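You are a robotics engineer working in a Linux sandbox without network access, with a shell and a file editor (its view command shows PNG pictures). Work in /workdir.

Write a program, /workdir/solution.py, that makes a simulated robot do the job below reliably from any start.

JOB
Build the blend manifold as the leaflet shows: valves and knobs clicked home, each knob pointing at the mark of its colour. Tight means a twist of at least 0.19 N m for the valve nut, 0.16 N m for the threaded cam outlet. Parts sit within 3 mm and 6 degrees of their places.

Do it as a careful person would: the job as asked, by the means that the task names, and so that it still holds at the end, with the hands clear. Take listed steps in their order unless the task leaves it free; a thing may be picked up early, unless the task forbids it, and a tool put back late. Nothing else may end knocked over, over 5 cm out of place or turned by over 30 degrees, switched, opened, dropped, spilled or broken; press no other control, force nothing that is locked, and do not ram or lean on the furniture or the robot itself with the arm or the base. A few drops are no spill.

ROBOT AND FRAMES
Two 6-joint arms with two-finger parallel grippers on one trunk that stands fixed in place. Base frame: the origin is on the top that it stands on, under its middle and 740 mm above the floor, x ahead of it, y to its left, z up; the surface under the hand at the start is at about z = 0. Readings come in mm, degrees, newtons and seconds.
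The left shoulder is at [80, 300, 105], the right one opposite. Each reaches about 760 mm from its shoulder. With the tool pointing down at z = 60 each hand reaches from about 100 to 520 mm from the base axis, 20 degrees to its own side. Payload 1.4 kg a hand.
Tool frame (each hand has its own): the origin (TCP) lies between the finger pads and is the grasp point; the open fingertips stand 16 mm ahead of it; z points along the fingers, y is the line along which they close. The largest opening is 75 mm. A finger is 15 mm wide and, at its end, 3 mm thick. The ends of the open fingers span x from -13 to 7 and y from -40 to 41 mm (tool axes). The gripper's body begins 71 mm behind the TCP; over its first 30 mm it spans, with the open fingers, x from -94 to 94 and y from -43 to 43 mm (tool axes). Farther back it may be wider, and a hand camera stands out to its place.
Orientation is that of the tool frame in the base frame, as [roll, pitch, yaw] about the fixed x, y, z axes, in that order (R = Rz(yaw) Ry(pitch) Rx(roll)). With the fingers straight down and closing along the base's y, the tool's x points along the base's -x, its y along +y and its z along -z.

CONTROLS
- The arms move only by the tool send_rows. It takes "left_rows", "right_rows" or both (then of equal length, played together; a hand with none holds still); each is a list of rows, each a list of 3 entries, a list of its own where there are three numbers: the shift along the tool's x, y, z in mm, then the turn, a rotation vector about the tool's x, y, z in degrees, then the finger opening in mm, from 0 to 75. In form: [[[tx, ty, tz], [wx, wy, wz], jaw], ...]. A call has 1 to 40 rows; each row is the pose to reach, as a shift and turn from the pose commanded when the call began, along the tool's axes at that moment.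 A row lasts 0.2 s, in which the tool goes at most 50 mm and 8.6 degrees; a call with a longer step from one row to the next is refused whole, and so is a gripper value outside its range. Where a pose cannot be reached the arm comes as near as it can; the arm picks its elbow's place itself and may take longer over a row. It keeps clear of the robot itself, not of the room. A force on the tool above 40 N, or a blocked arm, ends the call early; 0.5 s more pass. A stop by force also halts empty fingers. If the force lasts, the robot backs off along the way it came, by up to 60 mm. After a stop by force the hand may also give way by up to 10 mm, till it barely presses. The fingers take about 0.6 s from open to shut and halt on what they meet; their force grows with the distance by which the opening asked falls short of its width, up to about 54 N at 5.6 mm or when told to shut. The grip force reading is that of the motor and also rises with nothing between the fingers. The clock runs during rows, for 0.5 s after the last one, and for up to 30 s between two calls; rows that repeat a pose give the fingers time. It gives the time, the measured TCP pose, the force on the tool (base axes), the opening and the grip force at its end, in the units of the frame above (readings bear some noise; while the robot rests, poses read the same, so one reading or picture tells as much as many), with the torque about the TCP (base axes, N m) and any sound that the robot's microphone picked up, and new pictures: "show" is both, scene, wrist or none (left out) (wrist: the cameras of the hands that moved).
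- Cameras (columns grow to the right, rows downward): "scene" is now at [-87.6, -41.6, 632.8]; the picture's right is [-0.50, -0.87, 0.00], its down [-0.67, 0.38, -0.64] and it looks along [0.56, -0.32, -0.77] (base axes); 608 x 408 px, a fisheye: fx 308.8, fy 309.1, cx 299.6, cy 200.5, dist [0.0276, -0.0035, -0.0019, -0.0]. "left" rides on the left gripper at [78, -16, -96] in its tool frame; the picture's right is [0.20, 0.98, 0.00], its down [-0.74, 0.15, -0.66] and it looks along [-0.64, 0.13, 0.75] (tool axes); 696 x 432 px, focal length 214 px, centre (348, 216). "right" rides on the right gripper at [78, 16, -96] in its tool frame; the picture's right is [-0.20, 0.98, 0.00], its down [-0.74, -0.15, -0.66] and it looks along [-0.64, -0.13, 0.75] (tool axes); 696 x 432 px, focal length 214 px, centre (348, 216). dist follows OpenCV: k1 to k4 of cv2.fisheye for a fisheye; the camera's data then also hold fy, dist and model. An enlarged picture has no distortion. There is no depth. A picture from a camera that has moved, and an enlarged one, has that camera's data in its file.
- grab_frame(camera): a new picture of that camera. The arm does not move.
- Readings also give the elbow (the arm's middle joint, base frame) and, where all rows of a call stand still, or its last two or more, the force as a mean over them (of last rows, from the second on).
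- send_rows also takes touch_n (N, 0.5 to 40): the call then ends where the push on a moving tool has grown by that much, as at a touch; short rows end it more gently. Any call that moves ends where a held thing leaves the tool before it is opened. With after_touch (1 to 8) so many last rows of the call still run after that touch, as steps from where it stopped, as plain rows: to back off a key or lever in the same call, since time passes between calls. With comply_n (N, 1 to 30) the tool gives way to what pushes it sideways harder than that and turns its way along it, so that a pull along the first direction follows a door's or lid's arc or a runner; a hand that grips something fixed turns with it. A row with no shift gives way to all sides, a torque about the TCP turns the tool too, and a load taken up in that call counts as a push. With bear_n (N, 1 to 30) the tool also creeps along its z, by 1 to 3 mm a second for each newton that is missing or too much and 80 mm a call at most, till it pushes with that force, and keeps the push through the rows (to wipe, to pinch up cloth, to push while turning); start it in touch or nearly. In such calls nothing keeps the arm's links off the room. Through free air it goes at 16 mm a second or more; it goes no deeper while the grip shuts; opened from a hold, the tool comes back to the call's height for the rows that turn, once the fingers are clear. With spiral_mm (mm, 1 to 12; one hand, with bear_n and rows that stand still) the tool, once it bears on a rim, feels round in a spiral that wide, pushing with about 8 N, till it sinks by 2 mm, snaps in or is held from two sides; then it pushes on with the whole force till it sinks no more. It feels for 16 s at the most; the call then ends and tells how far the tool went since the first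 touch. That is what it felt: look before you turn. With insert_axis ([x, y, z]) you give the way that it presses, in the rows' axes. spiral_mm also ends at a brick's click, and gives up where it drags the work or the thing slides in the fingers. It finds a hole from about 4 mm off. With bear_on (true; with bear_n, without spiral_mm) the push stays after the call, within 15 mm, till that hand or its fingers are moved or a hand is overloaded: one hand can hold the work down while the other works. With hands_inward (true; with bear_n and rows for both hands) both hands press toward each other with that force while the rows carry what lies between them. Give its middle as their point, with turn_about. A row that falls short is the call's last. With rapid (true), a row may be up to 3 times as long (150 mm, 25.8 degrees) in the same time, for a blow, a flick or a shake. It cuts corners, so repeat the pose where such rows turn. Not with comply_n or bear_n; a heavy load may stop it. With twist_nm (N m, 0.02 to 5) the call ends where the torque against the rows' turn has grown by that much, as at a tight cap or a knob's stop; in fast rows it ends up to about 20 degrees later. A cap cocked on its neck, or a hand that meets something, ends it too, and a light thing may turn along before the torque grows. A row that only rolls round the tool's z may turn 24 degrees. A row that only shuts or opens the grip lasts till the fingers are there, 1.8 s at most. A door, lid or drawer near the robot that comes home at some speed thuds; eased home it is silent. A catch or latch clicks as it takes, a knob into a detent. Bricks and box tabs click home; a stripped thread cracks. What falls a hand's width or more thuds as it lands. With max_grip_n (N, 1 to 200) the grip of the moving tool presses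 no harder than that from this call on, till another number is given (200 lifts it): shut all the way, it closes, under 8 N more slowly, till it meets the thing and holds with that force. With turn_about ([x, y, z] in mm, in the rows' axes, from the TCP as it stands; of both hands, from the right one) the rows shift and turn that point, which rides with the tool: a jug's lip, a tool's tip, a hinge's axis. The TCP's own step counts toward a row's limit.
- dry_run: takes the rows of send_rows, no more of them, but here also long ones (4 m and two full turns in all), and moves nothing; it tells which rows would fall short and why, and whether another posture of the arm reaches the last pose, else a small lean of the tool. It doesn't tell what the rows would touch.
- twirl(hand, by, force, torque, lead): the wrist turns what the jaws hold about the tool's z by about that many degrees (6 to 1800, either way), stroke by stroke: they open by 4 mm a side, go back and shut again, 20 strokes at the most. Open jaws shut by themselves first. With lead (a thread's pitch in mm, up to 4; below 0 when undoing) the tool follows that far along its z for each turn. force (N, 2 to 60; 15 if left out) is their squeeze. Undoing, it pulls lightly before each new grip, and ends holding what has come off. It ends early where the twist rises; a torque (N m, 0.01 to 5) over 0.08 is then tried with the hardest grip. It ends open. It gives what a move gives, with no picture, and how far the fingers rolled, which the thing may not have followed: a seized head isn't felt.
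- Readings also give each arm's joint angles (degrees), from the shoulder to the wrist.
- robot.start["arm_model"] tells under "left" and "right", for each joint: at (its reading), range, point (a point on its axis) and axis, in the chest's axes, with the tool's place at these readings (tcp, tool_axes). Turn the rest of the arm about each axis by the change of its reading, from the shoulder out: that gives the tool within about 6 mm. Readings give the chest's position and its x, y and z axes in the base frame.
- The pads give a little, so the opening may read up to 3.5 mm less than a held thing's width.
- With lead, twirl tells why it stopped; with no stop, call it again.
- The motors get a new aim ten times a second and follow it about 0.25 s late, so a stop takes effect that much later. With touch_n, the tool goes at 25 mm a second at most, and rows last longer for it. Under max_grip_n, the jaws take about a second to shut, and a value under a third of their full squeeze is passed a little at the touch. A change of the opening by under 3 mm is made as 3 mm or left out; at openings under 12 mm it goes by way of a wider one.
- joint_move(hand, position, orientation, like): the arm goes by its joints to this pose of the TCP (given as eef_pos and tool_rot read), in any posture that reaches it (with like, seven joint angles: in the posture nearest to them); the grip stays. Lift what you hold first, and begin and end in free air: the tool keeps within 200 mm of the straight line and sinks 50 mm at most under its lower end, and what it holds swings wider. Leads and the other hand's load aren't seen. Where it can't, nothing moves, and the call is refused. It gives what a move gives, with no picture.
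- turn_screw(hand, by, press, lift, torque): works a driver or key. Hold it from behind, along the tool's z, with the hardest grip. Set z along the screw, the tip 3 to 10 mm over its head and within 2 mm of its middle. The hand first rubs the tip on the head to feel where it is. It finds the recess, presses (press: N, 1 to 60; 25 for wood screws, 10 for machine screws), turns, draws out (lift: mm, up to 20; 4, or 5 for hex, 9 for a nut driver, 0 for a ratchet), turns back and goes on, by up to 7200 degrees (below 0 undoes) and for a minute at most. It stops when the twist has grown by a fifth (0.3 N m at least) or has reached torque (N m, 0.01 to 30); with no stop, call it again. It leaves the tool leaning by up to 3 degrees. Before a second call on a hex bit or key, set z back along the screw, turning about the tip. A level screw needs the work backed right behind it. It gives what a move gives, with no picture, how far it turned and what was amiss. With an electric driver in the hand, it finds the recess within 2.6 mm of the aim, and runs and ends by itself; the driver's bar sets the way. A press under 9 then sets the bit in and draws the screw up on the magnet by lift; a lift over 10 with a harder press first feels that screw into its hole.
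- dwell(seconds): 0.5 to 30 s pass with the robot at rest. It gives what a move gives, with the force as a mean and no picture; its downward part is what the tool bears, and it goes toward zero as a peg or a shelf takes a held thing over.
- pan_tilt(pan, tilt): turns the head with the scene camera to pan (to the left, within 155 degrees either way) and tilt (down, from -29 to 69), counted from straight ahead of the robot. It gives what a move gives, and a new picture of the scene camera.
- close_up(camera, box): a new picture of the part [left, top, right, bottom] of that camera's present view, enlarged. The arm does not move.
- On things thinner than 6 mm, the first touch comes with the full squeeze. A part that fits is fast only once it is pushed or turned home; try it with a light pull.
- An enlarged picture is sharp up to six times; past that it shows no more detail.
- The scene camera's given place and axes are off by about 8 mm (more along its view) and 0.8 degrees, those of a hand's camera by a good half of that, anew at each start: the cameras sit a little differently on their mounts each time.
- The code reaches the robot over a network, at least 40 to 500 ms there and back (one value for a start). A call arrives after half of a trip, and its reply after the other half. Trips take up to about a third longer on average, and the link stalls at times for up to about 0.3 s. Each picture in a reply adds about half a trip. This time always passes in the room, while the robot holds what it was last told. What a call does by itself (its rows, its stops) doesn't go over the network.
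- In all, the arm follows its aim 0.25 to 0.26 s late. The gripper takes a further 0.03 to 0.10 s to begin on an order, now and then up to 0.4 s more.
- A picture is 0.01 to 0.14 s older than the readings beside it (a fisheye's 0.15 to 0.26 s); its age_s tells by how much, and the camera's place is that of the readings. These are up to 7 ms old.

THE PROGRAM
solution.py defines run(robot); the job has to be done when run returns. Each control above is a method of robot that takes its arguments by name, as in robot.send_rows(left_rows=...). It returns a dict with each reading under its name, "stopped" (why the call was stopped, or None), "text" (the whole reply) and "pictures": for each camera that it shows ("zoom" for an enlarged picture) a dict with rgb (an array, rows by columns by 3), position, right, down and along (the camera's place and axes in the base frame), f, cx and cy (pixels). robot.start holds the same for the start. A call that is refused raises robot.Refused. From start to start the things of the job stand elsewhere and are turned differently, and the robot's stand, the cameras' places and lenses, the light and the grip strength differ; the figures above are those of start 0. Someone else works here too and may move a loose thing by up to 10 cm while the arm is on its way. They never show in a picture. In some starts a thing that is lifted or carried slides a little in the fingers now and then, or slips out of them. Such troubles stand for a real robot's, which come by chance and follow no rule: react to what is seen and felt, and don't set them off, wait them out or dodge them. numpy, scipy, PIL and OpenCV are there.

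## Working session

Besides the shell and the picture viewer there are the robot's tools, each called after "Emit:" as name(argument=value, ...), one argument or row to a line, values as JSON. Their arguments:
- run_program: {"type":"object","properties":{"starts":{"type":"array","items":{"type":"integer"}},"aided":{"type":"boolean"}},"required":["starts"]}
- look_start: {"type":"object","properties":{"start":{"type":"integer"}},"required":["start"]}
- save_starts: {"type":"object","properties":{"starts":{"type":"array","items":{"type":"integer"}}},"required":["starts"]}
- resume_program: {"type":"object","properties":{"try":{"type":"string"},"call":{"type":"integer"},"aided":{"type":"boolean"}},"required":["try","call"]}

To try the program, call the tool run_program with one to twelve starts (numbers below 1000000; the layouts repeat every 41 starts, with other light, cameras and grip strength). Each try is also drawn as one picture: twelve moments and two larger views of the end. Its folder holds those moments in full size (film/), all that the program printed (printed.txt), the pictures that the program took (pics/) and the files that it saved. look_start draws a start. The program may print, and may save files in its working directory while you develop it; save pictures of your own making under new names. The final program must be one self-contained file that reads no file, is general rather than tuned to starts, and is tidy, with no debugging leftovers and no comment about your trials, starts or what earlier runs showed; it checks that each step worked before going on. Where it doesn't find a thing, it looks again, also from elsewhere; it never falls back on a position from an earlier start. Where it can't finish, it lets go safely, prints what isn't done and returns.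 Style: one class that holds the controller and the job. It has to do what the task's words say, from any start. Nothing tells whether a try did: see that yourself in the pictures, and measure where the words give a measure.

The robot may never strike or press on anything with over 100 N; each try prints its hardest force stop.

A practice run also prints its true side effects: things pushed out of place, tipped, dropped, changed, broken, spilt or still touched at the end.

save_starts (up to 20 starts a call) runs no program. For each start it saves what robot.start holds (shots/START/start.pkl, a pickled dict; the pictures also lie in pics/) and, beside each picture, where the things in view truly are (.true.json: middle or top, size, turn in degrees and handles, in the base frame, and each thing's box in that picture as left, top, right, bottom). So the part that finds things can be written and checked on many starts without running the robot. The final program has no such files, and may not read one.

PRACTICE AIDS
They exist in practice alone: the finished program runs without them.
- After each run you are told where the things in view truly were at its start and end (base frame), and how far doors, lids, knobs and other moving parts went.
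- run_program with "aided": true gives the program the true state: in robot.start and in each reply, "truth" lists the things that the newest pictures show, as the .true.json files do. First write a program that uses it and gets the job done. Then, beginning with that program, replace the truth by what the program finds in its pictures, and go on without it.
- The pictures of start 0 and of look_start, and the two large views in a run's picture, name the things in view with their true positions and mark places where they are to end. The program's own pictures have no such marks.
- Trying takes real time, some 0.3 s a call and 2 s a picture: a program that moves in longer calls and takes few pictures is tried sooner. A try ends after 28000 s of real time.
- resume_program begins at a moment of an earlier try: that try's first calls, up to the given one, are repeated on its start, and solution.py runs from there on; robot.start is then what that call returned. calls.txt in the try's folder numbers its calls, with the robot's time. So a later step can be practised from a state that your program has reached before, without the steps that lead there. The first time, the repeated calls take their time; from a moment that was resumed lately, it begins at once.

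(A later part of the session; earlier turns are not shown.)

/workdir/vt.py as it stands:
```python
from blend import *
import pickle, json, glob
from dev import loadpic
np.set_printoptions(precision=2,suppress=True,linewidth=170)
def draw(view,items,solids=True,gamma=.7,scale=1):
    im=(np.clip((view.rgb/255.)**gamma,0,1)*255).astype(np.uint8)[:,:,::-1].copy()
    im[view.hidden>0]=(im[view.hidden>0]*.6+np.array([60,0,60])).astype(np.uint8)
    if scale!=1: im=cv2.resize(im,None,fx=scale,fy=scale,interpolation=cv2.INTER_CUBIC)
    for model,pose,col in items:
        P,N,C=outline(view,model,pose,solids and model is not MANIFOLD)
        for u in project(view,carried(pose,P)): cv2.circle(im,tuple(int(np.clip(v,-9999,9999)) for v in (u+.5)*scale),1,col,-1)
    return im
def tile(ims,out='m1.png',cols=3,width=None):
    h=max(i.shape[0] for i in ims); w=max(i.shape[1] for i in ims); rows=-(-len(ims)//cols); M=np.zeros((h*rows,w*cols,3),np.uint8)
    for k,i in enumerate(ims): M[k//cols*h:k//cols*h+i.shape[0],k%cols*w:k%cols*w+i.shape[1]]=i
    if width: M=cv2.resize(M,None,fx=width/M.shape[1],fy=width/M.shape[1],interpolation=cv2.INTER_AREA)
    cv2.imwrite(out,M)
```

```bash
cd /workdir && cat p2.py p3.py; cat vw.py v1.py L.sh L.py show.py
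```

```text
# ---------------------------------------------------------------- pictures

def log_colours(rgb):
    """Brightness, warmth and greenness of each pixel, on a log scale."""
    red, green, blue = cv2.split(np.log(rgb + 4))
    return np.dstack([(red + green + blue) / 3, red - blue, green - (red + blue) / 2])


def wood_colour(rgb):
    """The table's colour in a picture; all other colours are judged against it."""
    pixels = log_colours(cv2.blur(rgb.astype(np.float32), (3, 3)))[::3, ::3].reshape(-1, 3)
    light, warm, green = pixels.T
    pixels = pixels[(warm > 0.28) & (warm < 0.9) & (green > 0) & (green < 0.16) & (light > 3.8)]
    if len(pixels) < 800:
        return None
    return np.median(pixels[pixels[:, 1] > np.percentile(pixels[:, 1], 85) - 0.12], 0)


def above(value, level, width):
    return np.clip(0.5 + (value - level) / width, 0, 1)


def colour_maps(rgb, wood, blur):
    """How much each pixel looks like each material, from 0 to 1; brightness counts against the wood within blur pixels."""
    light, warm, green = cv2.split(log_colours(rgb) - wood.astype(np.float32))
    is_wood = ((abs(warm) < 0.1) & (abs(green) < 0.06)).astype(np.float32)
    height, width = light.shape
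    total, weight = (cv2.resize(cv2.GaussianBlur(cv2.resize(m, (width // 8, height // 8), interpolation=cv2.INTER_AREA),
                                                 (0, 0), blur / 8), (width, height)) for m in (light * is_wood, is_wood))
    light = light - total / (weight + 0.08)
    lit = above(light, -1.5, 0.4)
    plain = above(-abs(green + 0.04), -0.14, 0.1)
    black = above(-light - 1.5 * warm, 0.85, 0.4) * above(-light, 0.2, 0.2)
    return {
        "wood": above(-abs(warm), -0.17, 0.12) * plain * above(light, -0.9, 0.3),
        "white": above(-abs(warm + 0.36), -0.17, 0.12) * plain * above(light - 1.5 * np.maximum(-0.4 - warm, 0), -0.15, 0.3),
        "black": np.maximum(black * above(warm, -0.5, 0.12) * plain, above(-light, 1.15, 0.3)),
        "glossy black": above(-abs(warm + 0.36), -0.2, 0.12) * plain * above(-light, 0.05, 0.3) + above(-light, 0.65, 0.3) * plain,
        "hole": above(-light, 1.0, 0.8),
        "grey": above(-warm, 0.3, 0.4) * above(light, -0.95, 0.4) * above(-light, -0.15, 0.4) * above(warm, -0.9, 0.2),
        "brass": above(warm + 2 * green, 0.35, 0.4) * above(warm, 0.1, 0.2) * lit,
        "blue": above(-warm, 0.9, 0.4) * above(-green, -0.15, 0.1) * lit,
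        "yellow": above(warm + 2 * green, 0.9, 0.8) * above(green, 0.12, 0.1) * lit,
        "green": above(green, 0.17, 0.25) * above(-warm, 0.1, 0.2) * lit,
    }


def make_view(picture, camera, wood):
    """A picture with its camera's pose and its colour maps."""
    rgb = cv2.GaussianBlur(picture["rgb"].astype(np.float32), (0, 0), 0.8)
    return Record(rgb=rgb, maps=colour_maps(rgb, wood, 40 * picture["f"] / max(camera[2, 3], 150)), camera=camera, f=picture["f"],
                  middle=np.array([picture["cx"], picture["cy"]]) - 0.5)


def seen_from(view, pose):
    """The same view with all places counted in the frame of this pose."""
    return Record(**{**vars(view), "camera": inverse(pose) @ view.camera})


def given_camera(picture):
    pose = frame(picture["position"])
    pose[:3, :3] = Rotation.from_matrix(np.c_[picture["right"], picture["down"], picture["along"]]).as_matrix()
    return pose


def pixels_of(view, points):
    """Where points given in the camera's frame show in the picture."""
    return view.middle + view.f * points[..., :2] / np.maximum(points[..., 2:], 4)


def project(view, points):
    return pixels_of(view, carried(inverse(view.camera), points))


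def on_plane(view, pixels, height):
    """The points at this height that show at these pixels."""
    flat = (np.asarray(pixels, float) - view.middle) / view.f
    rays = np.concatenate([flat, np.ones(flat.shape[:-1] + (1,))], -1) @ view.camera[:3, :3].T
    eye = view.camera[:3, 3]
    return eye + rays * ((height - eye[2]) / np.minimum(rays[..., 2:], -1e-3))


def visible(pixels, hidden):
    height, width = hidden.shape
    inside = (pixels > 2).all(-1) & (pixels < (width - 3, height - 3)).all(-1)
    index = np.clip(pixels, 0, (width - 1, height - 1)).astype(int)
    return inside & ~hidden[index[..., 1], index[..., 0]]


def fill_hull(image, pixels, value):
    corners = cv2.convexHull((np.clip(pixels, -2e4, 2e4) * 16).astype(np.int32))
    cv2.fillConvexPoly(image, corners, value, cv2.LINE_8, 4)


def silhouette(view, solids, pose, margin):
    """The pixels of these solids, grown by a margin in mm."""
    mask, into_camera = np.zeros(view.rgb.shape[:2], np.uint8), inverse(view.camera) @ pose
    for solid in solids:
        points = carried(into_camera, solid.points)
        if points[:, 2].min() < 5:
            ahead, behind = points[points[:, 2] >= 5], points[points[:, 2] < 5]
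            share = (ahead[:, None, 2:] - 5) / (ahead[:, None, 2:] - behind[None, :, 2:])
            points = np.vstack([ahead, (ahead[:, None] + share * (behind[None] - ahead[:, None])).reshape(-1, 3)])
        if len(points):
            fill_hull(mask, pixels_of(view, (points[:, None] + circle(margin, 0, count=6)).reshape(-1, 3)), 1)
    return mask > 0


def facing_prints(view, model, pose):
    """The prints that the camera sees; a hole only counts where it is seen from well above."""
    eye, prints = carried(inverse(pose), view.camera[:3, 3]), []
    for patch in model.prints:
        middle = patch.points.mean(0)
        steepness = (eye - middle)[2] / distance(eye, middle) * (-1 if middle[2] < 0 else 1)
        if steepness > (0.7 if patch.colour == "hole" else 0.2):
            prints.append(patch)
    return prints


def outline(view, model, pose, with_solids=True):
    """Points on the model's visible edges: place, outward direction in the picture, and colour."""
    into_camera = inverse(view.camera) @ pose
    solids, prints = model.solids if with_solids else [], facing_prints(view, model, pose)
    found, hulls = [], []
    for item in solids + prints:
        pixels = pixels_of(view, carried(into_camera, item.points))
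        order = cv2.convexHull(pixels.astype(np.float32), returnPoints=False)[:, 0]
        order = np.r_[order, order[0]]
        steps = np.diff(pixels[order], axis=0)
        normals = np.c_[steps[:, 1], -steps[:, 0]] / (np.linalg.norm(steps, axis=1, keepdims=True) + 1e-9)
        run = np.r_[0, np.cumsum(np.linalg.norm(np.diff(item.points[order], axis=0), axis=1))]
        stations = (np.arange(count := int(np.clip(run[-1] / 1.5, 30, 120))) + 0.5) * run[-1] / count
        points = np.stack([np.interp(stations, run, item.points[order, axis]) for axis in range(3)], 1)
        found.append((points, normals[np.searchsorted(run, stations) - 1], item.colour))
        hulls.append((normals, (normals * pixels[order[:-1]]).sum(1)))
    edges = []
    for number, (points, normals, colour) in enumerate(found):
        keep = np.ones(len(points), bool)
        if number < len(solids):
            beyond = pixels_of(view, carried(into_camera, points)) + 1.5 * normals
            for other, (sides, levels) in enumerate(hulls[:len(solids)]):
                if other != number:
                    keep &= (beyond @ sides.T - levels).max(1) > 0
        edges.append((points[keep], normals[keep], np.full(keep.sum(), colour, "U8")))
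    if not edges:
        return np.zeros((0, 3)), np.zeros((0, 2)), np.zeros(0, "U8")
    return tuple(np.concatenate(column) for column in zip(*edges))


def find_edges(view, hidden, pixels, normals, colours, reach, sharp):
    """How far along each normal the picture's edge lies, and whether there is one."""
    steps = np.arange(-reach - 2, reach + 2.01, 0.5)
    grid = (pixels[:, None] + steps[:, None] * normals[:, None]).astype(np.float32)
    match = np.zeros(grid.shape[:2], np.float32)
    for colour in set(colours) - {"any"}:
        rows = colours == colour
        match[rows] = cv2.remap(view.maps[colour], grid[rows], None, cv2.INTER_LINEAR)
    strength = match[:, :-6] - match[:, 6:]
    if sharp:
        rgb = cv2.remap(view.rgb, grid, None, cv2.INTER_CUBIC)
        contrast = np.linalg.norm(rgb[:, :-6] - rgb[:, 6:], axis=2) / (0.45 * np.linalg.norm(rgb, axis=2).mean(1, keepdims=True) + 10)
        plausible = (colours == "any") | (match[:, :len(steps) // 2].max(1) > 0.35)
        strength = contrast * plausible[:, None]
    steps = steps[3:-3]
    best = np.clip(np.argmax(strength * np.exp(-0.4 * (steps / reach) ** 2), 1), 1, len(steps) - 2)
    before, peak, after = (strength[np.arange(len(best)), best + k] for k in (-1, 0, 1))
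    shift = steps[best] + 0.25 * np.clip((before - after) / np.minimum(before - 2 * peak + after, -1e-6), -2, 2)
    return shift, (peak > 0.22) & visible(pixels + shift[:, None] * normals, hidden)


def fit_edges(view, hidden, model, pose, spread, reach=3, with_solids=True, pivot=None):
    """Fits a model's pose to the edges that lie within reach of its outline.

    The spread is the doubt about the first pose, as shifts and turns about the pivot along the base axes.
    The result's support is the share of the visible outline that lies on edges.
    """
    pivot = pose[:3, 3] if pivot is None else pivot
    prior, total = np.diag(1 / np.array(spread, float) ** 2), np.zeros(6)
    for width in [w for w in (8, 6, 4, 3, 1.5, 0.8, 0.5, 0.5) if w <= reach]:
        points, normals, colours = outline(view, model, pose, with_solids)
        world = carried(pose, points)
        local = carried(inverse(view.camera), world)
        shown = (local[:, 2] > 15) & visible(pixels_of(view, local), hidden)
        if shown.sum() < 12:
            return Record(pose=pose, support=0.0, hits=0, information=np.zeros((6, 6)))
        world, local, normals, colours = world[shown], local[shown], normals[shown], colours[shown]
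        scale = view.f / local[:, 2]
        window = max(2.0, round(width * np.median(scale)))
        shifts, good = find_edges(view, hidden, pixels_of(view, local), normals, colours, window, width < 1)
        across = np.c_[normals, -(normals * local[:, :2]).sum(1) / local[:, 2]] @ view.camera[:3, :3].T
        rows = np.c_[across, np.radians(np.cross(world - pivot - total[:3], across))][good]
        gaps, widths = (shifts / scale)[good], np.maximum(width / 3, 0.45 / scale)[good]
        step = np.zeros(6)
        for _ in range(5):
            weights = 0.25 / widths ** 2 / (1 + ((gaps - rows @ step) / widths) ** 2) ** 1.5
            information = rows.T @ (rows * weights[:, None])
            step = np.linalg.solve(information + prior, rows.T @ (gaps * weights) - prior @ total)
        about = frame(pivot + total[:3])
        pose = nudged(about, step) @ inverse(about) @ pose
        total += step
    hits = int((abs(gaps - rows @ step) < np.maximum(2 * widths, 0.55)).sum())
    return Record(pose=pose, support=hits / shown.sum(), hits=hits, information=information)


def slide_match(view, hidden, model, poses, grain, reach):
    """Slides the model, in each of these poses, over the picture and gives the best place.

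    All poses share one place; grain is the step and reach the range, in mm. The gain is the area that
    looks as it should, less the area that does not.
    """
    place = poses[0][:3, 3]
    sight = carried(inverse(view.camera), place)
    axis = np.cross(UP, sight) + 1e-9
    turn = frame(turn=axis / np.linalg.norm(axis) * np.degrees(np.arctan2(np.linalg.norm(axis), sight[2])))
    local = Record(camera=view.camera @ turn, f=np.linalg.norm(sight) / grain, middle=np.zeros(2))
    half = int(min(abs(project(local, carried(np.array(poses), model.points))).max() + 3, 150))
    slack = int(reach / grain)
    local.middle += half
    columns, rows = np.meshgrid(*[np.arange(-half - slack, half + slack + 1)] * 2)
    grid = pixels_of(view, carried(turn, np.dstack([columns, rows, np.full(rows.shape, local.f)]))).astype(np.float32)
    shown = cv2.remap((~hidden).astype(np.float32), grid, None, cv2.INTER_NEAREST)
    colours = sorted({item.colour for item in model.solids + model.prints} - {"any"})
    gains = [(cv2.remap(view.maps[colour], grid, None, cv2.INTER_LINEAR) - 0.45) * shown for colour in colours]
    best = Record(gain=-np.inf)
    for pose in poses:
        labels = np.zeros((2 * half + 1,) * 2, np.uint8)
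        solids = sorted(model.solids, key=lambda solid: -distance(carried(pose, solid.points.mean(0)), view.camera[:3, 3]))
        for item in solids + facing_prints(view, model, pose):
            label = colours.index(item.colour) + 1 if item.colour in colours else 0
            fill_hull(labels, project(local, carried(pose, item.points)), label)
        scores = sum(cv2.matchTemplate(gain, (labels == number + 1).astype(np.float32), cv2.TM_CCORR)
                     for number, gain in enumerate(gains))
        row, column = np.unravel_index(np.argmax(scores), scores.shape)
        if scores[row, column] * grain ** 2 > best.gain:
            moved = on_plane(local, local.middle + (column - slack, row - slack), place[2])
            seen = shown[row:row + len(labels), column:column + len(labels)][labels > 0].sum()
            best = Record(gain=scores[row, column] * grain ** 2, pose=shifted(pose, moved - place),
                          likeness=0.45 + scores[row, column] / (seen + 1), seen=seen / (labels > 0).sum())
    return best


def largest_blob(view, mask, height):
    """The largest patch of a mask: its pixels, where it lies at this height, and its area in square mm."""
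    mask = cv2.morphologyEx(np.uint8(mask), cv2.MORPH_OPEN, np.ones((3, 3)))
    count, labels, stats, centres = cv2.connectedComponentsWithStats(mask)
    if count < 2:
        return None, None, 0
    places = on_plane(view, centres[1:], height)
    local = carried(inverse(view.camera), places)
    areas = stats[1:, 4] * (local[:, 2] / view.f) ** 2 * local[:, 2] / np.linalg.norm(local, axis=1)
    largest = np.argmax(areas)
    return labels == largest + 1, places[largest], areas[largest]


def find_grey(view, hidden, model, height):
    """Pose of the manifold or the board: the best match around the large grey patches."""
    grey = (view.maps["grey"] > 0.6) & (view.maps["white"] < 0.5) & ~hidden
    best = Record(gain=0, pose=None)
    for _ in range(3):
        blob, place, area = largest_blob(view, grey, height)
        if area < 2500:
            break
        grey &= ~blob
        match = slide_match(view, hidden, model, posed((*place[:2], 0), np.arange(0, 360, 5)), 3, 75)
        if match.likeness > 0.65 and match.gain > best.gain:
            best = match
    return best.pose


def resting_poses(kind, place, tilt):
    return posed(place, np.arange(0, 360, 15) if tilt % 180 or kind in COLOURS else [0], tilt)


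def at_rest(kind, pose):
    """The same pose without a round part's spin, and exactly level if it stands on an end."""
    tilt = 0 if kind == "ball" else tilt_of(pose)
    if 20 < tilt < 160:
        return pose if kind in COLOURS else posed(pose[:3, 3], heading_of(pose[:3, 2]), tilt)
    tilt = 0 if tilt < 90 else 180
    return posed(pose[:3, 3], heading_of(pose[:3, 0]) + tilt if kind in COLOURS else 0, tilt)


def match_part(view, hidden, kinds, pixel, level, closely):
    """The part, of one of these kinds, that best explains the picture near a pixel; None if none does.

    The level is the height of what it rests on. A close look also tries poses that only a fall leads to.
    """
    matches = []
    for kind in kinds:
        for rest in RESTS[kind] + (TUMBLED.get(kind, ()) if closely else ()):
            poses = resting_poses(kind, on_plane(view, pixel, level + rest[1]), rest[0])
            matches.append(slide_match(view, hidden, PARTS[kind], poses, 1.25, 16 if closely else 24))
            matches[-1].kind, matches[-1].is_usual = kind, rest in RESTS[kind]
    most, parts = max(match.gain for match in matches), []
    for match in matches:
        rival = max(other.gain for other in matches if other.kind == match.kind)
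        if match.gain >= max(0.75 * rival, 25) and match.likeness > 0.62 and match.seen > 0.4:
            model, free = PARTS[match.kind], level > 0 or 20 < tilt_of(match.pose) < 160
            spread = (4, 4, 5 if level > 0 else 1.2, *(2 * [8 if free else 0.5]), 12)
            fit = fit_edges(view, hidden, model, match.pose, spread)
            halo = silhouette(view, model.solids, fit.pose, 7) & ~silhouette(view, model.solids, fit.pose, 2) & ~hidden
            if fit.support > 0.45 and view.maps[model.solids[0].colour][halo].sum() <= 0.35 * halo.sum():
                parts.append(Record(kind=match.kind, pose=at_rest(match.kind, fit.pose), seen=match.seen,
                                    merit=fit.support + 0.5 * match.gain / most + 0.12 * match.is_usual))
    return max(parts, key=lambda part: part.merit, default=None)


def find_parts(view, hidden, level_at):
    """The loose parts in a picture; level_at gives the height of the top that shows at a pixel."""
    parts = []
    for colour, kinds in KINDS_OF_COLOUR.items():
        mask = view.maps[colour] > 0.55
        for _ in range(14):
            blob, place, area = largest_blob(view, mask & ~hidden, 12)
            if area < (70 if colour == "white" else 200):
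                break
            pixel = project(view, place)
            part = match_part(view, hidden, kinds, pixel, level_at(view, pixel), False) if area < 5000 else None
            if part is None:
                mask = mask & ~blob
            else:
                parts.append(part)
                hidden = hidden | silhouette(view, PARTS[part.kind].solids, part.pose, 1.5)
    return parts
"""rebuild the views of an earlier run offline"""
import json,re,glob,pickle
from devrun import *
class Run:
    def __init__(s,name):
        s.d=glob.glob(f'/workdir/runs/{name}*')[0]; C=[l.split() for l in open(s.d+'/calls.txt') if l[0].isdigit()]
        key=lambda f:int(f.split('/')[-1].split('_')[0])
        s.pics=dict(zip([int(c[0]) for c in C if c[3]=='close_up'],sorted(glob.glob(s.d+'/pics/*_zoom.png'),key=key)))
        s.pics.update(zip([int(c[0]) for c in C if c[3]=='grab_frame'],[f for f in sorted(glob.glob(s.d+'/pics/*_[lr]*t.png'),key=key) if key(f)>0]))
        s.log=open(s.d+'/log.txt').read().split('\n'); s.states=sorted((int(f.split('_')[-1][:-4]),f) for f in glob.glob(s.d+'/state_*.pkl'))
        s.moves=[(int(m[1]),m[2],float(m[3])) for l in s.log if (m:=re.match(r' *(\d+) +\. ([lr]) .* w ([\d.]+)',l))]
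    def builder(s,call):
        b=ManifoldBuilder.__new__(ManifoldBuilder); load(b,([f for c,f in s.states if c<call] or [s.states[0][1]])[-1]); return b
    def view(s,call,b=None):
        b=b or s.builder(call); f=s.pics[call]; pic=json.load(open(f[:-3]+'json')); pic['rgb']=cv2.imread(f)[:,:,::-1].copy()
        _,h,w=[m for m in s.moves if m[0]<call][-1]; hand=b.hands[h=='r']; cam=b.head if pic['position'][2]>600 else hand
        for o in b.hands: b.reading[o.name+'_joint angles']=np.insert(PARKED,2,0)
        if cam is hand:
            q=joints_for(Record(side=hand.side,base=hand.root),given_camera(pic)@inverse(hand.mount)); b.reading[hand.name+'_joint angles']=np.insert(q,2,0); b.reading[hand.name+'_width']=w
        b.call=lambda *a,**k:{'pictures':{cam.name:pic}}
        v=b.look(cam); del b.call
        return b,hand,v
    def fits(s,who,kind=None):
        for l in s.log:
            m=re.match(r' *(\d+) +fit \d+_\d+_(\w+) (\w+) s([\d.]+) n \d+ \[(.*?)\] t(\d+) h(-?\d+)',l)
            if m and m[3]==who and (kind is None or m[2] in kind):
                yield Record(call=int(m[1]),kind=m[2],support=float(m[4]),place=np.array(m[5].split(),float),tilt=int(m[6]),heading=int(m[7]))
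from vw import *
r=Run(sys.argv[1]) if (sys:=__import__('sys')) else 0; ims=[]
for c in map(int,sys.argv[3:]):
    b,h,v=r.view(c); im=(np.clip((v.rgb/255.)**.7,0,1)*255).astype(np.uint8)[:,:,::-1].copy(); hid=b.clutter(v); im[hid]=(im[hid]*.7+np.array([50,0,50])).astype(np.uint8)
    ims.append(cv2.resize(im,(696,432))); m=v.maps[sys.argv[2]]; ims.append(cv2.resize(np.dstack([np.uint8(m.clip(0,1)*255)]*3),(696,432)))
cv2.imwrite('m1.png',np.vstack([np.hstack(ims[i:i+2]) for i in range(0,len(ims),2)]))
python /workdir/L.py "$@"
import sys,glob,re
d=glob.glob(f'/workdir/runs/{sys.argv[1]}*')[0]; a,b=int(sys.argv[2]),int(sys.argv[3]); w=int(sys.argv[4]) if len(sys.argv)>4 else 170; n=0
for l in open(d+'/log.txt'):
    m=re.match(r' *(\d+) ',l)
    if m: n=int(m[1])
    if not a<=n<=b or re.search(r'loose|observe|go_and_look|candidates|-> \[\{|find_seat [lr]|check_hold$|^ *(left|right|scene) \[|ratio|sight_board \{| settle | pick | attempt | -> \d+$',l): continue
    l=re.sub(r'stopped in row (\d+) \(\w+ hand\)',r'STOP\1',l); l=re.sub(r'the force on the tool changed[^\[]*','touch ',l); l=re.sub(r", 'insert_axis[^}]*",'',l)
    l=re.sub(r'fit (\d+_\d+)_',r'fit \1 ',l)
    print(re.sub(r'\s+',' ',l).replace("'",'').replace(', ',',').replace('[ ','[').replace('kind=','').replace('pose=','')[:w])
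import sys,glob,cv2
from vt import tile
d=glob.glob(f'runs/{sys.argv[1]}*')[0]; cols=int(sys.argv[2]); F=[]
for p in sys.argv[3:]: F+=sorted(glob.glob(f'{d}/fits/{p}*'),key=lambda f:[int(x) for x in f.split('/')[-1].split('_')[:2]]) or sorted(glob.glob(f'{d}/pics/{p}*.png'))
print([f.split('/')[-1] for f in F])
tile([(lambda i:cv2.resize(i,(int(i.shape[1]*432/i.shape[0]),432)))(cv2.imread(f)) for f in F],cols=cols,width=min(2000,cols*600))
```

```bash
cd /workdir && ls runs/040_start4 | head -30; sh L.sh 040_start4 140 262 150 | head -120
```

```text
calls.txt
film
film.png
fits
log.txt
pics
printed.txt
solution.py
state_0_94.pkl
state_1_120.pkl
state_2_142.pkl
 140 . r 5 [285. -81.7 104.4] t21 r-79 F [2.1,0.2,0.5] Tz -0.05 w 34.0 
 141 fit 0141_46 man find_seat s0.82 n 198 [296.3 -156.2 0.4] t0 h-1 d [-0.1 0.4 0.4] [0.1 0.1 -0. ] 
 142 -> {ball [296.9 -119. 34. ] t0 h179} 
 142 === STEP 2 (ball,-37.5) t 240.6 real 195 
 142 bring ball -37.50 None 
 142 plan {ball [427.3 139.6 15.6] t0 h0} -37.50 
 142 -> {hand=right hold=[0. 0. 16.] t180 h0 stage=None cost=inf} 
 142 inspect {ball [427.3 139.6 15.6] t0 h0} left 
 143 . r 13 [169.2 -94.5 202.7] t16 r-2 F [1.2,0.0,-0.5] Tz 0.01 w 34.0 
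 144 . r 23 [33.6 -530.8 199.6] t15 r-1 F [-0.2,-1.3,1.5] Tz 0.07 w 34.0 
 145 . r 13 [-276.6 -582. 173.3] t19 r-1 F [1.9,2.3,-1.4] Tz 0.0 w 34.0 
 146 . l 19 [208.5 477.8 206.2] t16 r1 F [0.7,0.8,-0.1] Tz -0.01 w 75.0 
 147 . l 14 [431.8 191.9 74.8] t17 r30 F [-2.1,0.4,0.0] Tz -0.02 w 75.0 
 148 fit 0148_47 other sight_board s0.89 n 530 [388.4 155.9 -1.2] t0 h-5 d [2.2 1.1 -1.2] [0.1 -0.1 0. ] 
 149 fit 0149_48 ball match_part s1.00 n 40 [428.2 135. 17.1] t0 h-2 d [-0. 0.2 0.3] [0.1 0.2 -1.6] 
 149 -> {ball [428.2 135. 17.1] t0 h0} 
 149 plan {ball [428.2 135. 17.1] t0 h0} -37.50 
 149 -> {hand=left hold=[0. 0. 13.] t180 h0 stage=None cost=inf} 
 149 shove {ball [428.2 135. 17.1] t0 h0} 
 150 . l 7 [290.1 273.1 204.9] t16 r2 F [2.1,0.1,1.8] Tz 0.01 w 75.0 
 151 . l 28 [-278.7 585.5 179.4] t19 r1 F [3.2,-3.0,-2.4] Tz -0.01 w 75.0 
 152 . r 19 [206. -479.4 206.2] t16 r-2 F [-0.2,0.1,-0.3] Tz -0.03 w 34.0 
 153 . r 24 [403.9 120.1 63.9] t36 r5 F [-2.2,-3.1,0.0] Tz -0.02 w 0.0 
 154 . r 19 {touch_n: 7} [403.2 124. 30.6] t36 r5 F [0.2,-0.3,0.5] Tz 0.05 w 0.0 
 155 . r 20 {touch_n: 12} [455.7 144.3 32.5] t36 r3 F [-3.9,-3.6,-0.6] Tz -0.02 w 0.0 
 156 . r 2 [447.1 138.5 28.4] t35 r3 F [3.5,4.2,-0.1] Tz -0.02 w 0.0 
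 157 . r 4 [447.8 141.8 67.1] t36 r3 F [-3.4,-4.3,-0.4] Tz 0.01 w 0.0 
 157 plan {ball [470.5 150.4 17.1] t0 h0} -37.50 
 157 -> {hand=left hold=[0. 0. 11.] t180 h0 stage=None cost=inf} 
 157 inspect {ball [470.5 150.4 17.1] t0 h0} left 
 158 . r 12 [214.6 -123.6 203.8] t16 r-1 F [1.4,2.0,1.0] Tz -0.01 w 0.0 
 159 . r 23 [-21.2 -519.8 197. ] t15 r-1 F [-0.6,-1.8,2.6] Tz -0.03 w 0.0 
 160 . r 11 [-276.4 -584.7 169.2] t19 r-1 F [2.4,2.8,-1.7] Tz -0.03 w 0.0 
 161 . l 19 [207.1 479.8 203.3] t16 r0 F [1.9,0.8,1.2] Tz -0.01 w 75.0 
 162 . l 15 [483.9 193.5 91.5] t18 r51 F [-3.7,0.4,-0.6] Tz -0.01 w 75.0 
 163 fit 0163_49 other sight_board s0.83 n 294 [388. 156.9 -1.3] t0 h-5 d [0.7 3.2 -1.3] [0.2 0.3 0.1] 
 164 plan {ball [543.8 131.4 7.8] t0 h0} -37.50 
 164 -> {hand=left hold=[0. 0. 11.] t180 h0 stage=None cost=inf} 
 164 inspect {ball [543.8 131.4 7.8] t0 h0} left 
 165 . l 9 [550.7 214.1 55.5] t34 r97 F [-3.8,-0.9,-0.3] Tz 0.0 w 75.0 
 166 fit 0166_50 other sight_board s0.89 n 337 [387.5 156.8 -0.9] t0 h-5 d [5.2 2.3 -0.9] [0. 0.2 0.1] 
 167 fit 0167_51 ball match_part s1.00 n 33 [543.5 132.2 8.2] t0 h-1 d [-0.2 0.1 0.2] [0. 0. -0.6] 
 167 -> {ball [543.5 132.2 8.2] t0 h0} 
 167 plan {ball [543.5 132.2 8.2] t0 h0} -37.50 
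 167 -> {hand=left hold=[0. 0. 11.] t180 h0 stage=None cost=inf} 
 167 shove {ball [543.5 132.2 8.2] t0 h0} 
 167 SETBACK there is no way to take the ball to its seat 
 167 Setback: there is no way to take the ball to its seat. 
 167 recover 
 168 . l 3 [551.7 215. 55.8] t34 r97 F [-2.6,0.1,-0.9] Tz 0.0 w 75.0 
 169 . l 4 [538. 212.9 86.3] t34 r97 F [0.8,-0.4,-1.2] Tz 0.0 w 75.0 
 169 examine ball -37.50 
 170 . l 15 [292.5 305.9 205.8] t16 r1 F [1.2,0.4,1.5] Tz -0.01 w 75.0 
 171 . l 27 [-281. 585.2 178.6] t20 r0 F [3.7,-4.3,-2.9] Tz -0.04 w 75.0 
 172 . r 19 [210.1 -479.7 207.6] t16 r-1 F [0.2,-0.4,0.1] Tz 0.04 w 0.0 
 173 . r 11 [348.8 -221.7 146.4] t32 r50 F [0.4,0.7,0.4] Tz -0.03 w 0.0 
 174 fit 0174_52 man find_seat s0.88 n 169 [296.9 -157. 0.2] t0 h-1 d [0.6 -0.5 0.2] [-0.1 0.1 -0. ] 
 175 bring ball -37.50 None 
 176 . r 11 [292.5 -324.9 206.1] t16 r-1 F [-0.1,-0.1,-1.4] Tz -0.01 w 0.0 
 177 . r 26 [-275.9 -581.7 172.1] t18 r-1 F [3.3,2.5,-1.6] Tz -0.01 w 0.0 
 191 plan {ball [543.5 132.2 8.2] t0 h0} -37.50 
 191 -> {hand=left hold=[0. 0. 11.] t180 h0 stage=None cost=inf} 
 191 inspect {ball [543.5 132.2 8.2] t0 h0} left 
 192 . l 19 [207. 477.8 204. ] t16 r1 F [-0.7,-1.0,-1.6] Tz 0.01 w 75.0 
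 193 . l 22 [335.6 249.6 217.5] t16 r-95 F [2.1,-0.9,2.1] Tz 0.02 w 75.0 
 194 . l 10 [452.2 139.7 103.2] t24 r-108 F [0.2,0.3,1.4] Tz 0.04 w 75.0 
 195 fit 0195_53 other sight_board s0.76 n 395 [388.2 157.4 -1.3] t1 h-5 d [0.7 0.6 -1.3] [0.2 0.5 -0.1] 
 196 fit 0196_54 ball match_part s1.00 n 31 [544.3 133. 8.1] t0 h1 d [0.7 0.8 0.1] [-0. -0. 0.7] 
 196 -> {ball [544.3 133. 8.1] t0 h0} 
 196 plan {ball [544.3 133. 8.1] t0 h0} -37.50 
 196 -> {hand=left hold=[0. 0. 11.] t180 h0 stage=None cost=inf} 
 196 shove {ball [544.3 133. 8.1] t0 h0} 
 196 SETBACK there is no way to take the ball to its seat 
 196 Setback: there is no way to take the ball to its seat. 
 196 recover 
 197 . l 3 [451.9 139. 103.2] t24 r-108 F [-1.6,0.2,1.8] Tz 0.0 w 75.0 
 198 . l 4 [444.2 147.5 134.8] t24 r-108 F [-0.6,1.0,-2.1] Tz 0.05 w 75.0 
 198 examine ball -37.50 
 199 . l 16 [263.6 188.9 204.9] t16 r1 F [0.8,-0.2,0.8] Tz 0.02 w 75.0 
 200 . l 23 [-97.1 471.9 201.2] t15 r1 F [0.1,-0.8,1.1] Tz 0.05 w 75.0 
 201 . l 8 [-279.1 583.4 178.1] t19 r0 F [2.9,-3.5,-2.6] Tz 0.0 w 75.0 
 202 . r 19 [208.1 -479.2 205.5] t16 r-2 F [-0.8,1.1,-2.0] Tz 0.02 w 0.0 
 203 . r 11 [340.8 -202.8 120.1] t24 r25 F [-1.8,1.2,-1.1] Tz 0.04 w 0.0 
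 204 fit 0204_55 man find_seat s0.86 n 216 [296.7 -156.9 -0.3] t0 h-1 d [0.3 -0.3 -0.3] [-0.1 0.3 -0.1] 
 205 bring ball -37.50 None 
 205 plan {ball [544.3 133. 8.1] t0 h0} -37.50 
 205 -> {hand=left hold=[0. 0. 11.] t180 h0 stage=None cost=inf} 
 205 inspect {ball [544.3 133. 8.1] t0 h0} left 
 206 . r 8 [294.2 -289.6 205.1] t16 r-1 F [-0.9,-0.4,-1.2] Tz 0.01 w 0.0 
 207 . r 28 [-273.9 -583.5 175. ] t19 r-1 F [2.6,1.6,-0.6] Tz -0.04 w 0.0 
 208 . l 19 [208.6 479.5 203.9] t16 r1 F [1.8,1.7,1.8] Tz 0.0 w 75.0 
 209 . l 16 [540.7 200.8 82.9] t25 r63 F [-2.1,-0.7,0.5] Tz 0.02 w 75.0 
 210 fit 0210_56 other sight_board s0.89 n 316 [388.5 156.6 -1.1] t0 h-5 d [3.5 1.4 -1.1] [-0. -0. 0.] 
 211 fit 0211_57 ball match_part s0.97 n 34 [544.4 131.7 8.1] t0 h-1 d [0.1 0.2 0.1] [-0. -0. -1.2] 
 211 -> {ball [544.4 131.7 8.1] t0 h0} 
 211 plan {ball [544.4 131.7 8.1] t0 h0} -37.50 
 211 -> {hand=left hold=[0. 0. 11.] t180 h0 stage=None cost=inf} 
 211 shove {ball [544.4 131.7 8.1] t0 h0} 
 211 SETBACK there is no way to take the ball to its seat 
 211 Setback: there is no way to take the ball to its seat. 
 211 recover 
 212 . l 3 [540.7 200.8 82.9] t25 r63 F [-1.9,0.5,0.3] Tz 0.0 w 75.0 
 213 . l 4 [528.6 205.7 112.6] t25 r63 F [0.8,0.2,-0.1] Tz 0.0 w 75.0 
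 213 examine ball -37.50 
 214 . l 10 [293.6 301.3 205.4] t16 r1 F [2.0,0.7,1.1] Tz 0.01 w 75.0 
 215 . l 27 [-282.2 587.4 181.5] t20 r1 F [-0.2,0.0,0.8] Tz -0.02 w 75.0 
 216 . r 19 [208.5 -479.7 206.6] t16 r-2 F [0.7,0.4,-1.3] Tz 0.0 w 0.0 
 217 . r 10 [341.5 -237.7 128.7] t26 r46 F [-0.6,0.3,0.5] Tz 0.01 w 0.0 
 218 fit 0218_58 man find_seat s0.85 n 129 [296.2 -156.8 -0.6] t0 h-1 d [-0.1 -0.3 -0.6] [-0.1 0. -0. ] 
 219 bring ball -37.50 None 
 220 . r 9 [292.9 -334.5 207.4] t16 r-2 F [0.4,-0.5,0.4] Tz 0.0 w 0.0 
 221 . r 26 [-276.6 -584.7 177.2] t19 r-1 F [0.5,1.0,-0.3] Tz 0.03 w 0.0 
 235 plan {ball [733.4 362.7 8.2] t0 h0} -37.50 
 235 -> {hand=left hold=[0. 0. 11.] t180 h0 stage=None cost=inf} 
 235 inspect {ball [733.4 362.7 8.2] t0 h0} left 
 236 . l 20 [208.8 475. 201.1] t16 r1 F [1.1,2.3,0.9] Tz -0.03 w 75.0 
 237 . l 14 [591.5 356.2 99.4] t35 r5 F [-0.2,-0.1,-0.3] Tz -0.01 w 75.0 
 240 . l 10 [289. 346.3 205.5] t16 r1 F [2.3,0.7,1.3] Tz 0.0 w 75.0 
 241 . l 26 [-279.8 582.2 177.2] t20 r0 F [0.5,-1.9,0.0] Tz -0.03 w 75.0 
 255 plan {ball [544.4 131.7 8.1] t0 h0} -37.50 Exception ignored on flushing sys.stdout:
BrokenPipeError: [Errno 32] Broken pipe
```

```bash
cd /workdir && sh L.sh 040_start1 232 445 150 | grep -v "match_part" | head -150
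```

```text
 232 . r 6 [353.7 -140.8 177.8] t10 r-52 F [-2.4,-1.1,-1.0] Tz -0.03 w 35.3 [right hand out of reach,approached as far as the arm can: row 2 (row 2: j
 233 fit 0233_71 man find_seat s0.90 n 139 [358.7 -246. -0.5] t0 h0 d [0. -0.9 -0.5] [-0. 0.2 -0.2] 
 234 fit 0234_72 other examine s0.99 n 69 [-0.3 112. 71.1] t0 h-178 d [-0.3 -0.5 1.1] [-0.2 0.4 2.1] 
 234 fit 0234_73 other examine s0.63 n 42 [-1.1 110.3 77.2] t7 h-180 d [-1.1 -2.2 -4.3] [-6.1 3. 0.3] 
 234 -> {valve [357.3 -133.1 71.1] t0 h-177} 
 234 === STEP 4 (valve,37.5) t 487.1 real 380 
 234 bring valve 37.50 None 
 234 plan {valve [431.2 87.9 12. ] t92 h-12} 37.50 
 234 -> {hand=left hold=[6.3 0. 9.9] t80 h-180 stage=[180. 20. 16.] t72 h-135 cost=10.26} 
 234 inspect {valve [431.2 87.9 12. ] t92 h-12} left 
 235 . r 8 [256.1 -184.5 205.4] t15 r-7 F [1.1,0.1,1.7] Tz 0.02 w 35.3 
 236 . r 23 [-102. -472.4 206.4] t15 r-7 F [1.1,1.9,-2.3] Tz 0.01 w 35.3 
 237 . r 8 [-286.5 -587.2 188.4] t21 r-7 F [3.0,2.6,-3.3] Tz 0.01 w 35.3 
 238 . l 20 [212.4 474.9 202.6] t15 r3 F [-0.6,-1.6,-1.2] Tz 0.0 w 35.3 
 239 . l 16 [460.9 98.1 100.1] t18 r24 F [-4.3,1.2,-1.2] Tz 0.01 w 35.3 
 241 -> {valve [430.9 89.5 13.8] t91 h-12} 
 241 plan {valve [430.9 89.5 13.8] t91 h-12} 37.50 
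 241 -> {hand=left hold=[6.3 0. 9.9] t80 h-180 stage=[210. 40. 16.] t72 h-135 cost=9.19} 
 241 grip {valve [430.9 89.5 13.8] t91 h-12} left [6.3 0. 9.9] t80 h-180 
 242 . l 4 [435.4 86.9 60.5] t9 r20 F [0.7,-0.6,1.4] Tz 0.05 w 35.3 
 243 fit 0243_78 valve grip s0.94 n 100 [430.5 89.8 14.3] t91 h-12 d [-0.4 0.3 0.5] [-0.1 0.1 0. ] 
 244 . l 3 [434.7 87.4 42.5] t9 r20 F [-0.2,-0.4,0.4] Tz 0.0 w 35.3 
 245 . l 2 [434.1 88.6 40.8] t9 r20 F [1.3,-0.3,0.9] Tz 0.01 w 35.3 
 246 . l 9 {touch_n: 7} [434.4 88.6 25.4] t9 r20 F [-1.1,-0.3,0.8] Tz 0.02 w 35.3 
 247 . l 3 {max_grip_n: 200} [435.2 89. 25.8] t9 r20 F [0.5,-0.4,3.1] Tz 0.04 w 16.4 
 247 -> 35.40 
 248 . l 4 [435.4 89.7 57.3] t9 r20 F [0.3,-0.1,-1.4] Tz -0.01 w 16.4 
 249 fit 0249_79 valve check_hold s0.91 n 62 [10.8 -0.3 -4.6] t1 h-180 d [-0.5 -0.3 -0.2] [-0. -1. -0.] 
 249 set_down [210. 40. 16.] t72 h-135 
 250 . l 18 [331.2 60.7 70.1] t13 r-25 F [-0.2,-0.1,0.1] Tz 0.02 w 0.0 STOP8: the held thing left the tool; the comman 
 250 SETBACK the valve slipped in the fingers 
 250 Setback: the valve slipped in the fingers. 
 250 recover 
 251 . l 3 [331.3 60.7 70.1] t13 r-25 F [0.1,1.1,0.4] Tz 0.02 w 10.1 
 252 . l 4 [334.8 62. 103.5] t13 r-26 F [-2.0,0.2,-1.1] Tz 0.0 w 10.1 
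 252 examine valve 37.50 
 253 . l 6 [244.8 151.1 204.4] t16 r3 F [1.6,-0.7,1.6] Tz -0.02 w 10.1 
 254 . l 23 [-71.1 489.4 200. ] t15 r3 F [0.9,-1.0,-1.0] Tz 0.01 w 10.1 
 255 . l 9 [-276. 584.6 178.8] t19 r3 F [-0.4,-0.7,-0.8] Tz 0.0 w 10.1 
 256 . r 20 [203.4 -478.8 203.6] t15 r-6 F [0.6,-0.8,-0.3] Tz 0.03 w 35.3 
 257 . r 13 [342.3 -198.9 138.4] t34 r-20 F [0.9,0.0,1.6] Tz -0.03 w 35.3 
 258 fit 0258_80 man find_seat s0.97 n 188 [358.4 -244.5 1.1] t0 h1 d [-0.3 0.6 1.1] [0.1 0.3 0.1] 
 259 bring valve 37.50 None 
 260 . r 5 [271.4 -217.1 203.9] t15 r-7 F [-0.5,-1.4,-1.7] Tz -0.01 w 35.3 
 261 . r 30 [-284.1 -588.5 188.6] t21 r-6 F [3.6,3.2,-1.6] Tz 0.04 w 35.3 
 275 plan {valve [463.7 -33.3 11.5] t109 h-157} 37.50 
 275 -> {hand=left hold=[6.3 0. 11.9] t80 h-180 stage=[200. 0. 16.] t72 h-135 cost=13.62} 
 275 inspect {valve [463.7 -33.3 11.5] t109 h-157} left 
 276 . l 20 [211.6 477.3 202.1] t15 r3 F [0.9,-0.5,0.2] Tz -0.04 w 10.1 
 277 . l 18 [398.4 31.7 100.8] t9 r96 F [-2.1,1.2,-1.4] Tz 0.01 w 10.1 
 278 fit 0278_81 other sight_board s0.79 n 462 [337. 54.8 -1. ] t0 h1 d [-1.6 1.1 -1. ] [0. 0.1 -0. ] 
 279 -> {valve [464.3 -31.4 12. ] t111 h-156} 
 279 plan {valve [464.3 -31.4 12. ] t111 h-156} 37.50 
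 279 -> {hand=left hold=[6.3 0. 11.9] t80 h-180 stage=[210. 20. 16.] t72 h-135 cost=15.54} 
 279 grip {valve [464.3 -31.4 12. ] t111 h-156} left [6.3 0. 11.9] t80 h-180 
 280 . l 22 [428.2 24.9 63.5] t6 r-51 F [-4.1,4.9,-1.3] Tz 0.06 w 25.9 
 281 . l 9 [456.7 -34.1 59.2] t11 r-105 F [-3.7,3.2,-0.3] Tz 0.0 w 25.9 
 282 fit 0282_86 valve grip s0.93 n 96 [463.5 -32.7 13. ] t111 h-156 d [-0.5 0.5 1. ] [0.2 0. 0.1] 
 283 . l 3 [454.2 -35.1 37.4] t11 r-105 F [3.2,-2.7,0.5] Tz -0.01 w 25.9 
 284 . l 2 [456.9 -38.2 42.4] t11 r-105 F [-3.3,3.9,-0.2] Tz -0.01 w 25.9 
 285 . l 2 [455. -34.8 37.4] t11 r-105 F [-2.1,2.7,-1.6] Tz 0.02 w 25.9 
 286 . l 2 [456.7 -36.7 41.7] t11 r-105 F [-3.8,3.2,-0.7] Tz 0.03 w 25.9 
 287 . l 10 {touch_n: 7} [454.6 -35.6 22.2] t11 r-105 F [-0.5,0.1,0.3] Tz 0.0 w 25.9 
 288 . l 3 {max_grip_n: 200} [455.9 -35.6 23.1] t11 r-105 F [3.1,-4.3,0.9] Tz 0.02 w 16.4 
 288 -> 26.40 
 289 . l 4 [457. -35.8 58.5] t11 r-105 F [1.0,-2.6,0.5] Tz -0.01 w 16.4 
 290 fit 0290_87 valve check_hold s0.91 n 64 [12.2 -0. -5.2] t1 h-180 d [0.5 -0. -0.8] [-0.7 -0.8 0. ] 
 290 set_down [210. 20. 16.] t72 h-135 
 291 . l 11 [308.1 -17.6 78.9] t15 r-86 F [0.4,-0.8,0.1] Tz -0.02 w 0.0 STOP7: the held thing left the tool; the comman 
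 291 SETBACK the valve slipped in the fingers 
 291 Setback: the valve slipped in the fingers. 
 291 recover 
 292 . l 3 [308.7 -17.2 79. ] t15 r-86 F [0.3,-0.6,-0.9] Tz 0.01 w 10.1 
 293 . l 4 [307.1 -15.5 112. ] t15 r-86 F [0.5,-1.4,-0.9] Tz 0.0 w 10.1 
 293 examine valve 37.50 
 294 . l 13 [205. 113.6 204.3] t16 r3 F [1.4,-0.4,1.5] Tz -0.01 w 10.1 
 295 . l 23 [-19. 517. 201.6] t15 r3 F [0.9,-0.9,-0.8] Tz 0.02 w 10.1 
 296 . l 11 [-275.9 582.3 178.1] t19 r3 F [-3.3,2.4,1.8] Tz -0.01 w 10.1 
 297 . r 19 [205. -479.3 203.9] t15 r-6 F [1.7,-1.0,2.5] Tz 0.01 w 35.3 
 298 . r 14 [346.4 -134.1 133.5] t27 r2 F [0.0,0.2,0.7] Tz 0.03 w 35.3 
 299 fit 0299_88 man find_seat s0.98 n 163 [358.3 -246. -0. ] t0 h0 d [-0.4 -0.9 -0. ] [0.1 0.4 -0.2] 
 300 bring valve 37.50 None 
 300 plan {valve [502.1 -50.1 11.1] t111 h-114} 37.50 
 300 -> {hand=left hold=[-7.1 0. 15.1] t120 h-0 stage=None cost=inf} 
 300 inspect {valve [502.1 -50.1 11.1] t111 h-114} right 
 301 . r 17 [473.8 -77.8 85.4] t22 r98 F [-2.8,-2.0,-0.7] Tz 0.02 w 35.3 
 302 fit 0302_89 other sight_board s0.97 n 128 [336.6 53.3 0.2] t1 h0 d [-0.4 -1.5 0.2] [0.6 0.7 2.6] 
 303 plan {valve [476.3 -46.5 11.2] t110 h-102} 37.50 
 303 -> {hand=left hold=[-7.1 0. 15.1] t120 h-0 stage=None cost=inf} 
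 303 inspect {valve [476.3 -46.5 11.2] t110 h-102} right 
 304 . r 4 [442. -102.7 152.2] t24 r89 F [-0.1,0.3,-1.5] Tz -0.05 w 35.3 
 305 fit 0305_90 other sight_board s0.96 n 207 [335.3 54.2 -0.2] t0 h1 d [-1.4 -1.7 -0.2] [0.1 0.3 0.4] 
 306 -> {valve [475.7 -45. 11.7] t111 h-102} 
 306 plan {valve [475.7 -45. 11.7] t111 h-102} 37.50 
 306 -> {hand=left hold=[-7.1 0. 15.1] t120 h-0 stage=None cost=inf} 
 306 shove {valve [475.7 -45. 11.7] t111 h-102} 
 307 . r 21 [468.3 -78.8 57. ] t12 r-51 F [-4.6,-1.5,-1.3] Tz -0.04 w 0.0 
 308 . r 19 {touch_n: 7} [467.8 -79.7 21.4] t12 r-51 F [1.2,0.9,0.5] Tz -0.03 w 0.0 
 309 . r 20 {touch_n: 12} [479.7 -25.7 24.1] t12 r-47 F [-4.6,-2.4,-0.8] Tz 0.03 w 0.0 
 310 . r 2 [479.1 -32.5 23.3] t12 r-47 F [3.7,2.9,3.1] Tz -0.01 w 0.0 
 311 . r 4 [479. -32.4 48.6] t13 r-47 F [-4.9,-1.7,-0.9] Tz -0.02 w 0.0 
 311 plan {valve [485. -1. 11.7] t111 h-102} 37.50 
 311 -> {hand=left hold=[7.5 0. 10.3] t70 h-180 stage=[170. 0. 16.] t72 h-135 cost=14.82} 
 311 inspect {valve [485. -1. 11.7] t111 h-102} left 
 312 . r 11 [249.7 -173.3 203. ] t15 r-6 F [1.3,-0.1,1.5] Tz 0.02 w 0.0 
 313 . r 23 [-80.6 -489.6 203.1] t15 r-7 F [1.2,1.3,-1.9] Tz 0.01 w 0.0 
 314 . r 9 [-286.5 -587.9 182.3] t21 r-7 F [3.2,2.8,-3.2] Tz -0.01 w 0.0 
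 315 . l 20 [211.3 479.4 203.1] t15 r3 F [-0.4,-0.1,-1.0] Tz -0.01 w 10.1 
 316 . l 19 [469.3 18.1 92.2] t32 r84 F [-3.3,1.2,-0.9] Tz 0.0 w 10.1 
 317 fit 0317_95 other sight_board s0.98 n 564 [335.7 55.4 -0.5] t0 h0 d [2.7 -2. -0.5] [0.2 0. -0. ] 
 318 -> {valve [487. 7.6 11.2] t110 h-102} 
 318 plan {valve [487. 7.6 11.2] t110 h-102} 37.50 
 318 -> {hand=left hold=[7.5 0. 10.3] t70 h-180 stage=[210. 30. 16.] t72 h-135 cost=15.24} 
 318 grip {valve [487. 7.6 11.2] t110 h-102} left [7.5 0. 10.3] t70 h-180 
 319 . l 26 [474.4 4.5 53.1] t14 r-62 F [4.0,-3.4,0.8] Tz -0.02 w 25.9 
 320 fit 0320_100 valve grip s1.00 n 90 [487.2 6.4 13. ] t110 h-102 d [-1. 0.5 1.6] [-0.2 0. -0.1] 
 321 . l 3 [478.3 0.9 40.3] t14 r-62 F [0.9,-0.5,0.6] Tz 0.0 w 25.9 
 322 . l 10 {touch_n: 7} [482.4 -0.3 25.6] t14 r-63 F [0.1,0.7,1.3] Tz 0.0 w 25.9 
 323 . l 3 {max_grip_n: 200} [483.2 0.4 25.2] t14 r-63 F [1.9,-2.8,3.8] Tz 0.02 w 16.4 
 323 -> 26.40 
 324 . l 4 [476.9 3.6 55.5] t14 r-63 F [0.3,-0.9,-2.7] Tz -0.01 w 16.4 
 325 fit 0325_101 valve check_hold s0.94 n 62 [15.7 -0.4 -4.4] t1 h180 d [0.9 -0.4 -1.8] [0.3 -0.7 -0. ] 
 325 set_down [210. 30. 16.] t72 h-135 
 326 . l 9 [212.6 31.9 68.4] t38 r-83 F [3.2,-1.2,0.9] Tz -0.02 w 16.4 
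 327 fit 0327_102 valve check_hold s0.38 n 24 [15.8 -0.3 -4. ] t1 h180 d [0.1 0. 0.1] [0. 0.4 -0. ] 
 328 . l 3 [211. 29.9 45.9] t38 r-83 F [0.3,0.8,2.0] Tz -0.03 w 16.4 
 329 . l 10 {touch_n: 7} [210.9 30.1 32.4] t38 r-83 F [-0.6,-0.4,1.2] Tz -0.02 w 16.1 STOP9: touch 
 330 . l 4 {touch_n: 12} [209.6 28.6 30.8] t39 r-83 F [-0.8,1.0,8.6] Tz 0.01 w 16.4 
 331 . l 2 [210. 28.2 31.2] t39 r-83 F [-1.5,1.3,3.1] Tz -0.01 w 16.4 
 331 let_go left 35.40 
 332 . l 3 [209.6 28.6 30.8] t39 r-83 F [-0.8,1.1,0.8] Tz 0.03 w 35.3 
 333 . l 4 [208.4 30.2 63.8] t39 r-83 F [-1.5,0.0,-1.7] Tz 0.01 w 35.3 
 333 -> {valve [210. 30. 16.] t72 h-135} 
 333 plan {valve [210. 30. 16.] t72 h-135} 37.50 
 333 -> {hand=right hold=[-1.6 0. 15.4] t160 h-0 stage=None cost=5.04} 
 333 inspect {valve [210. 30. 16.] t72 h-135} right 
 334 . l 14 [218.7 124.8 203.3] t16 r3 F [2.2,-1.2,-0.3] Tz -0.03 w 35.3 
 335 . l 23 [-21.3 515.9 202. ] t15 r3 F [2.4,-0.9,-2.6] Tz 0.0 w 35.3 
 336 . l 11 [-275.5 584. 177.7] t19 r3 F [3.7,-3.5,-2.2] Tz 0.02 w 35.3 
 337 . r 19 [202.1 -477.5 201.9] t16 r-7 F [1.5,-2.8,0.8] Tz 0.0 w 0.0 
 338 . r 22 [231.7 52.1 93. ] t9 r-4 F [-0.7,-1.6,-0.9] Tz -0.03 w 0.0 
 339 fit 0339_103 other sight_board s0.52 n 314 [334.2 53.8 0.5] t2 h-0 d [-6.3 -2. 0.5] [-0.4 -2.1 -0.6] 
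 340 -> {valve [217.7 24.2 16.9] t71 h-128} 
 340 plan {valve [217.7 24.2 16.9] t71 h-128} 37.50 
 340 -> {hand=right hold=[-2.6 0. 15.5] t150 h-0 stage=None cost=3.00} 
 340 grip {valve [217.7 24.2 16.9] t71 h-128} right [-2.6 0. 15.5] t150 h-0 
 341 . r 6 [210.8 14.2 59.7] t41 r4 F [1.2,1.4,0.7] Tz 0.01 w 35.0 
 342 fit 0342_108 valve grip s0.78 n 49 [215.2 23.2 17. ] t71 h-128 d [-0.8 -1. 0.8] [0.1 -0. -0. ] 
 343 . r 3 [207.8 13.3 43.5] t41 r5 F [-0.3,0.1,1.1] Tz 0.04 w 35.0 
 344 . r 10 {touch_n: 7} [208. 13.2 26.5] t41 r5 F [1.0,0.1,0.5] Tz 0.03 w 35.0 
```

```bash
cd /workdir && python show.py 040_start4 3 0148_47 0149_48 0163_49 0166_50 0167_51 0195_53; cat runs/040_start4/printed.txt | tail -5
```

```text
['0148_47_other.jpg', '0149_48_ball.jpg', '0163_49_other.jpg', '0166_50_other.jpg', '0167_51_ball.jpg', '0195_53_other.jpg']
```

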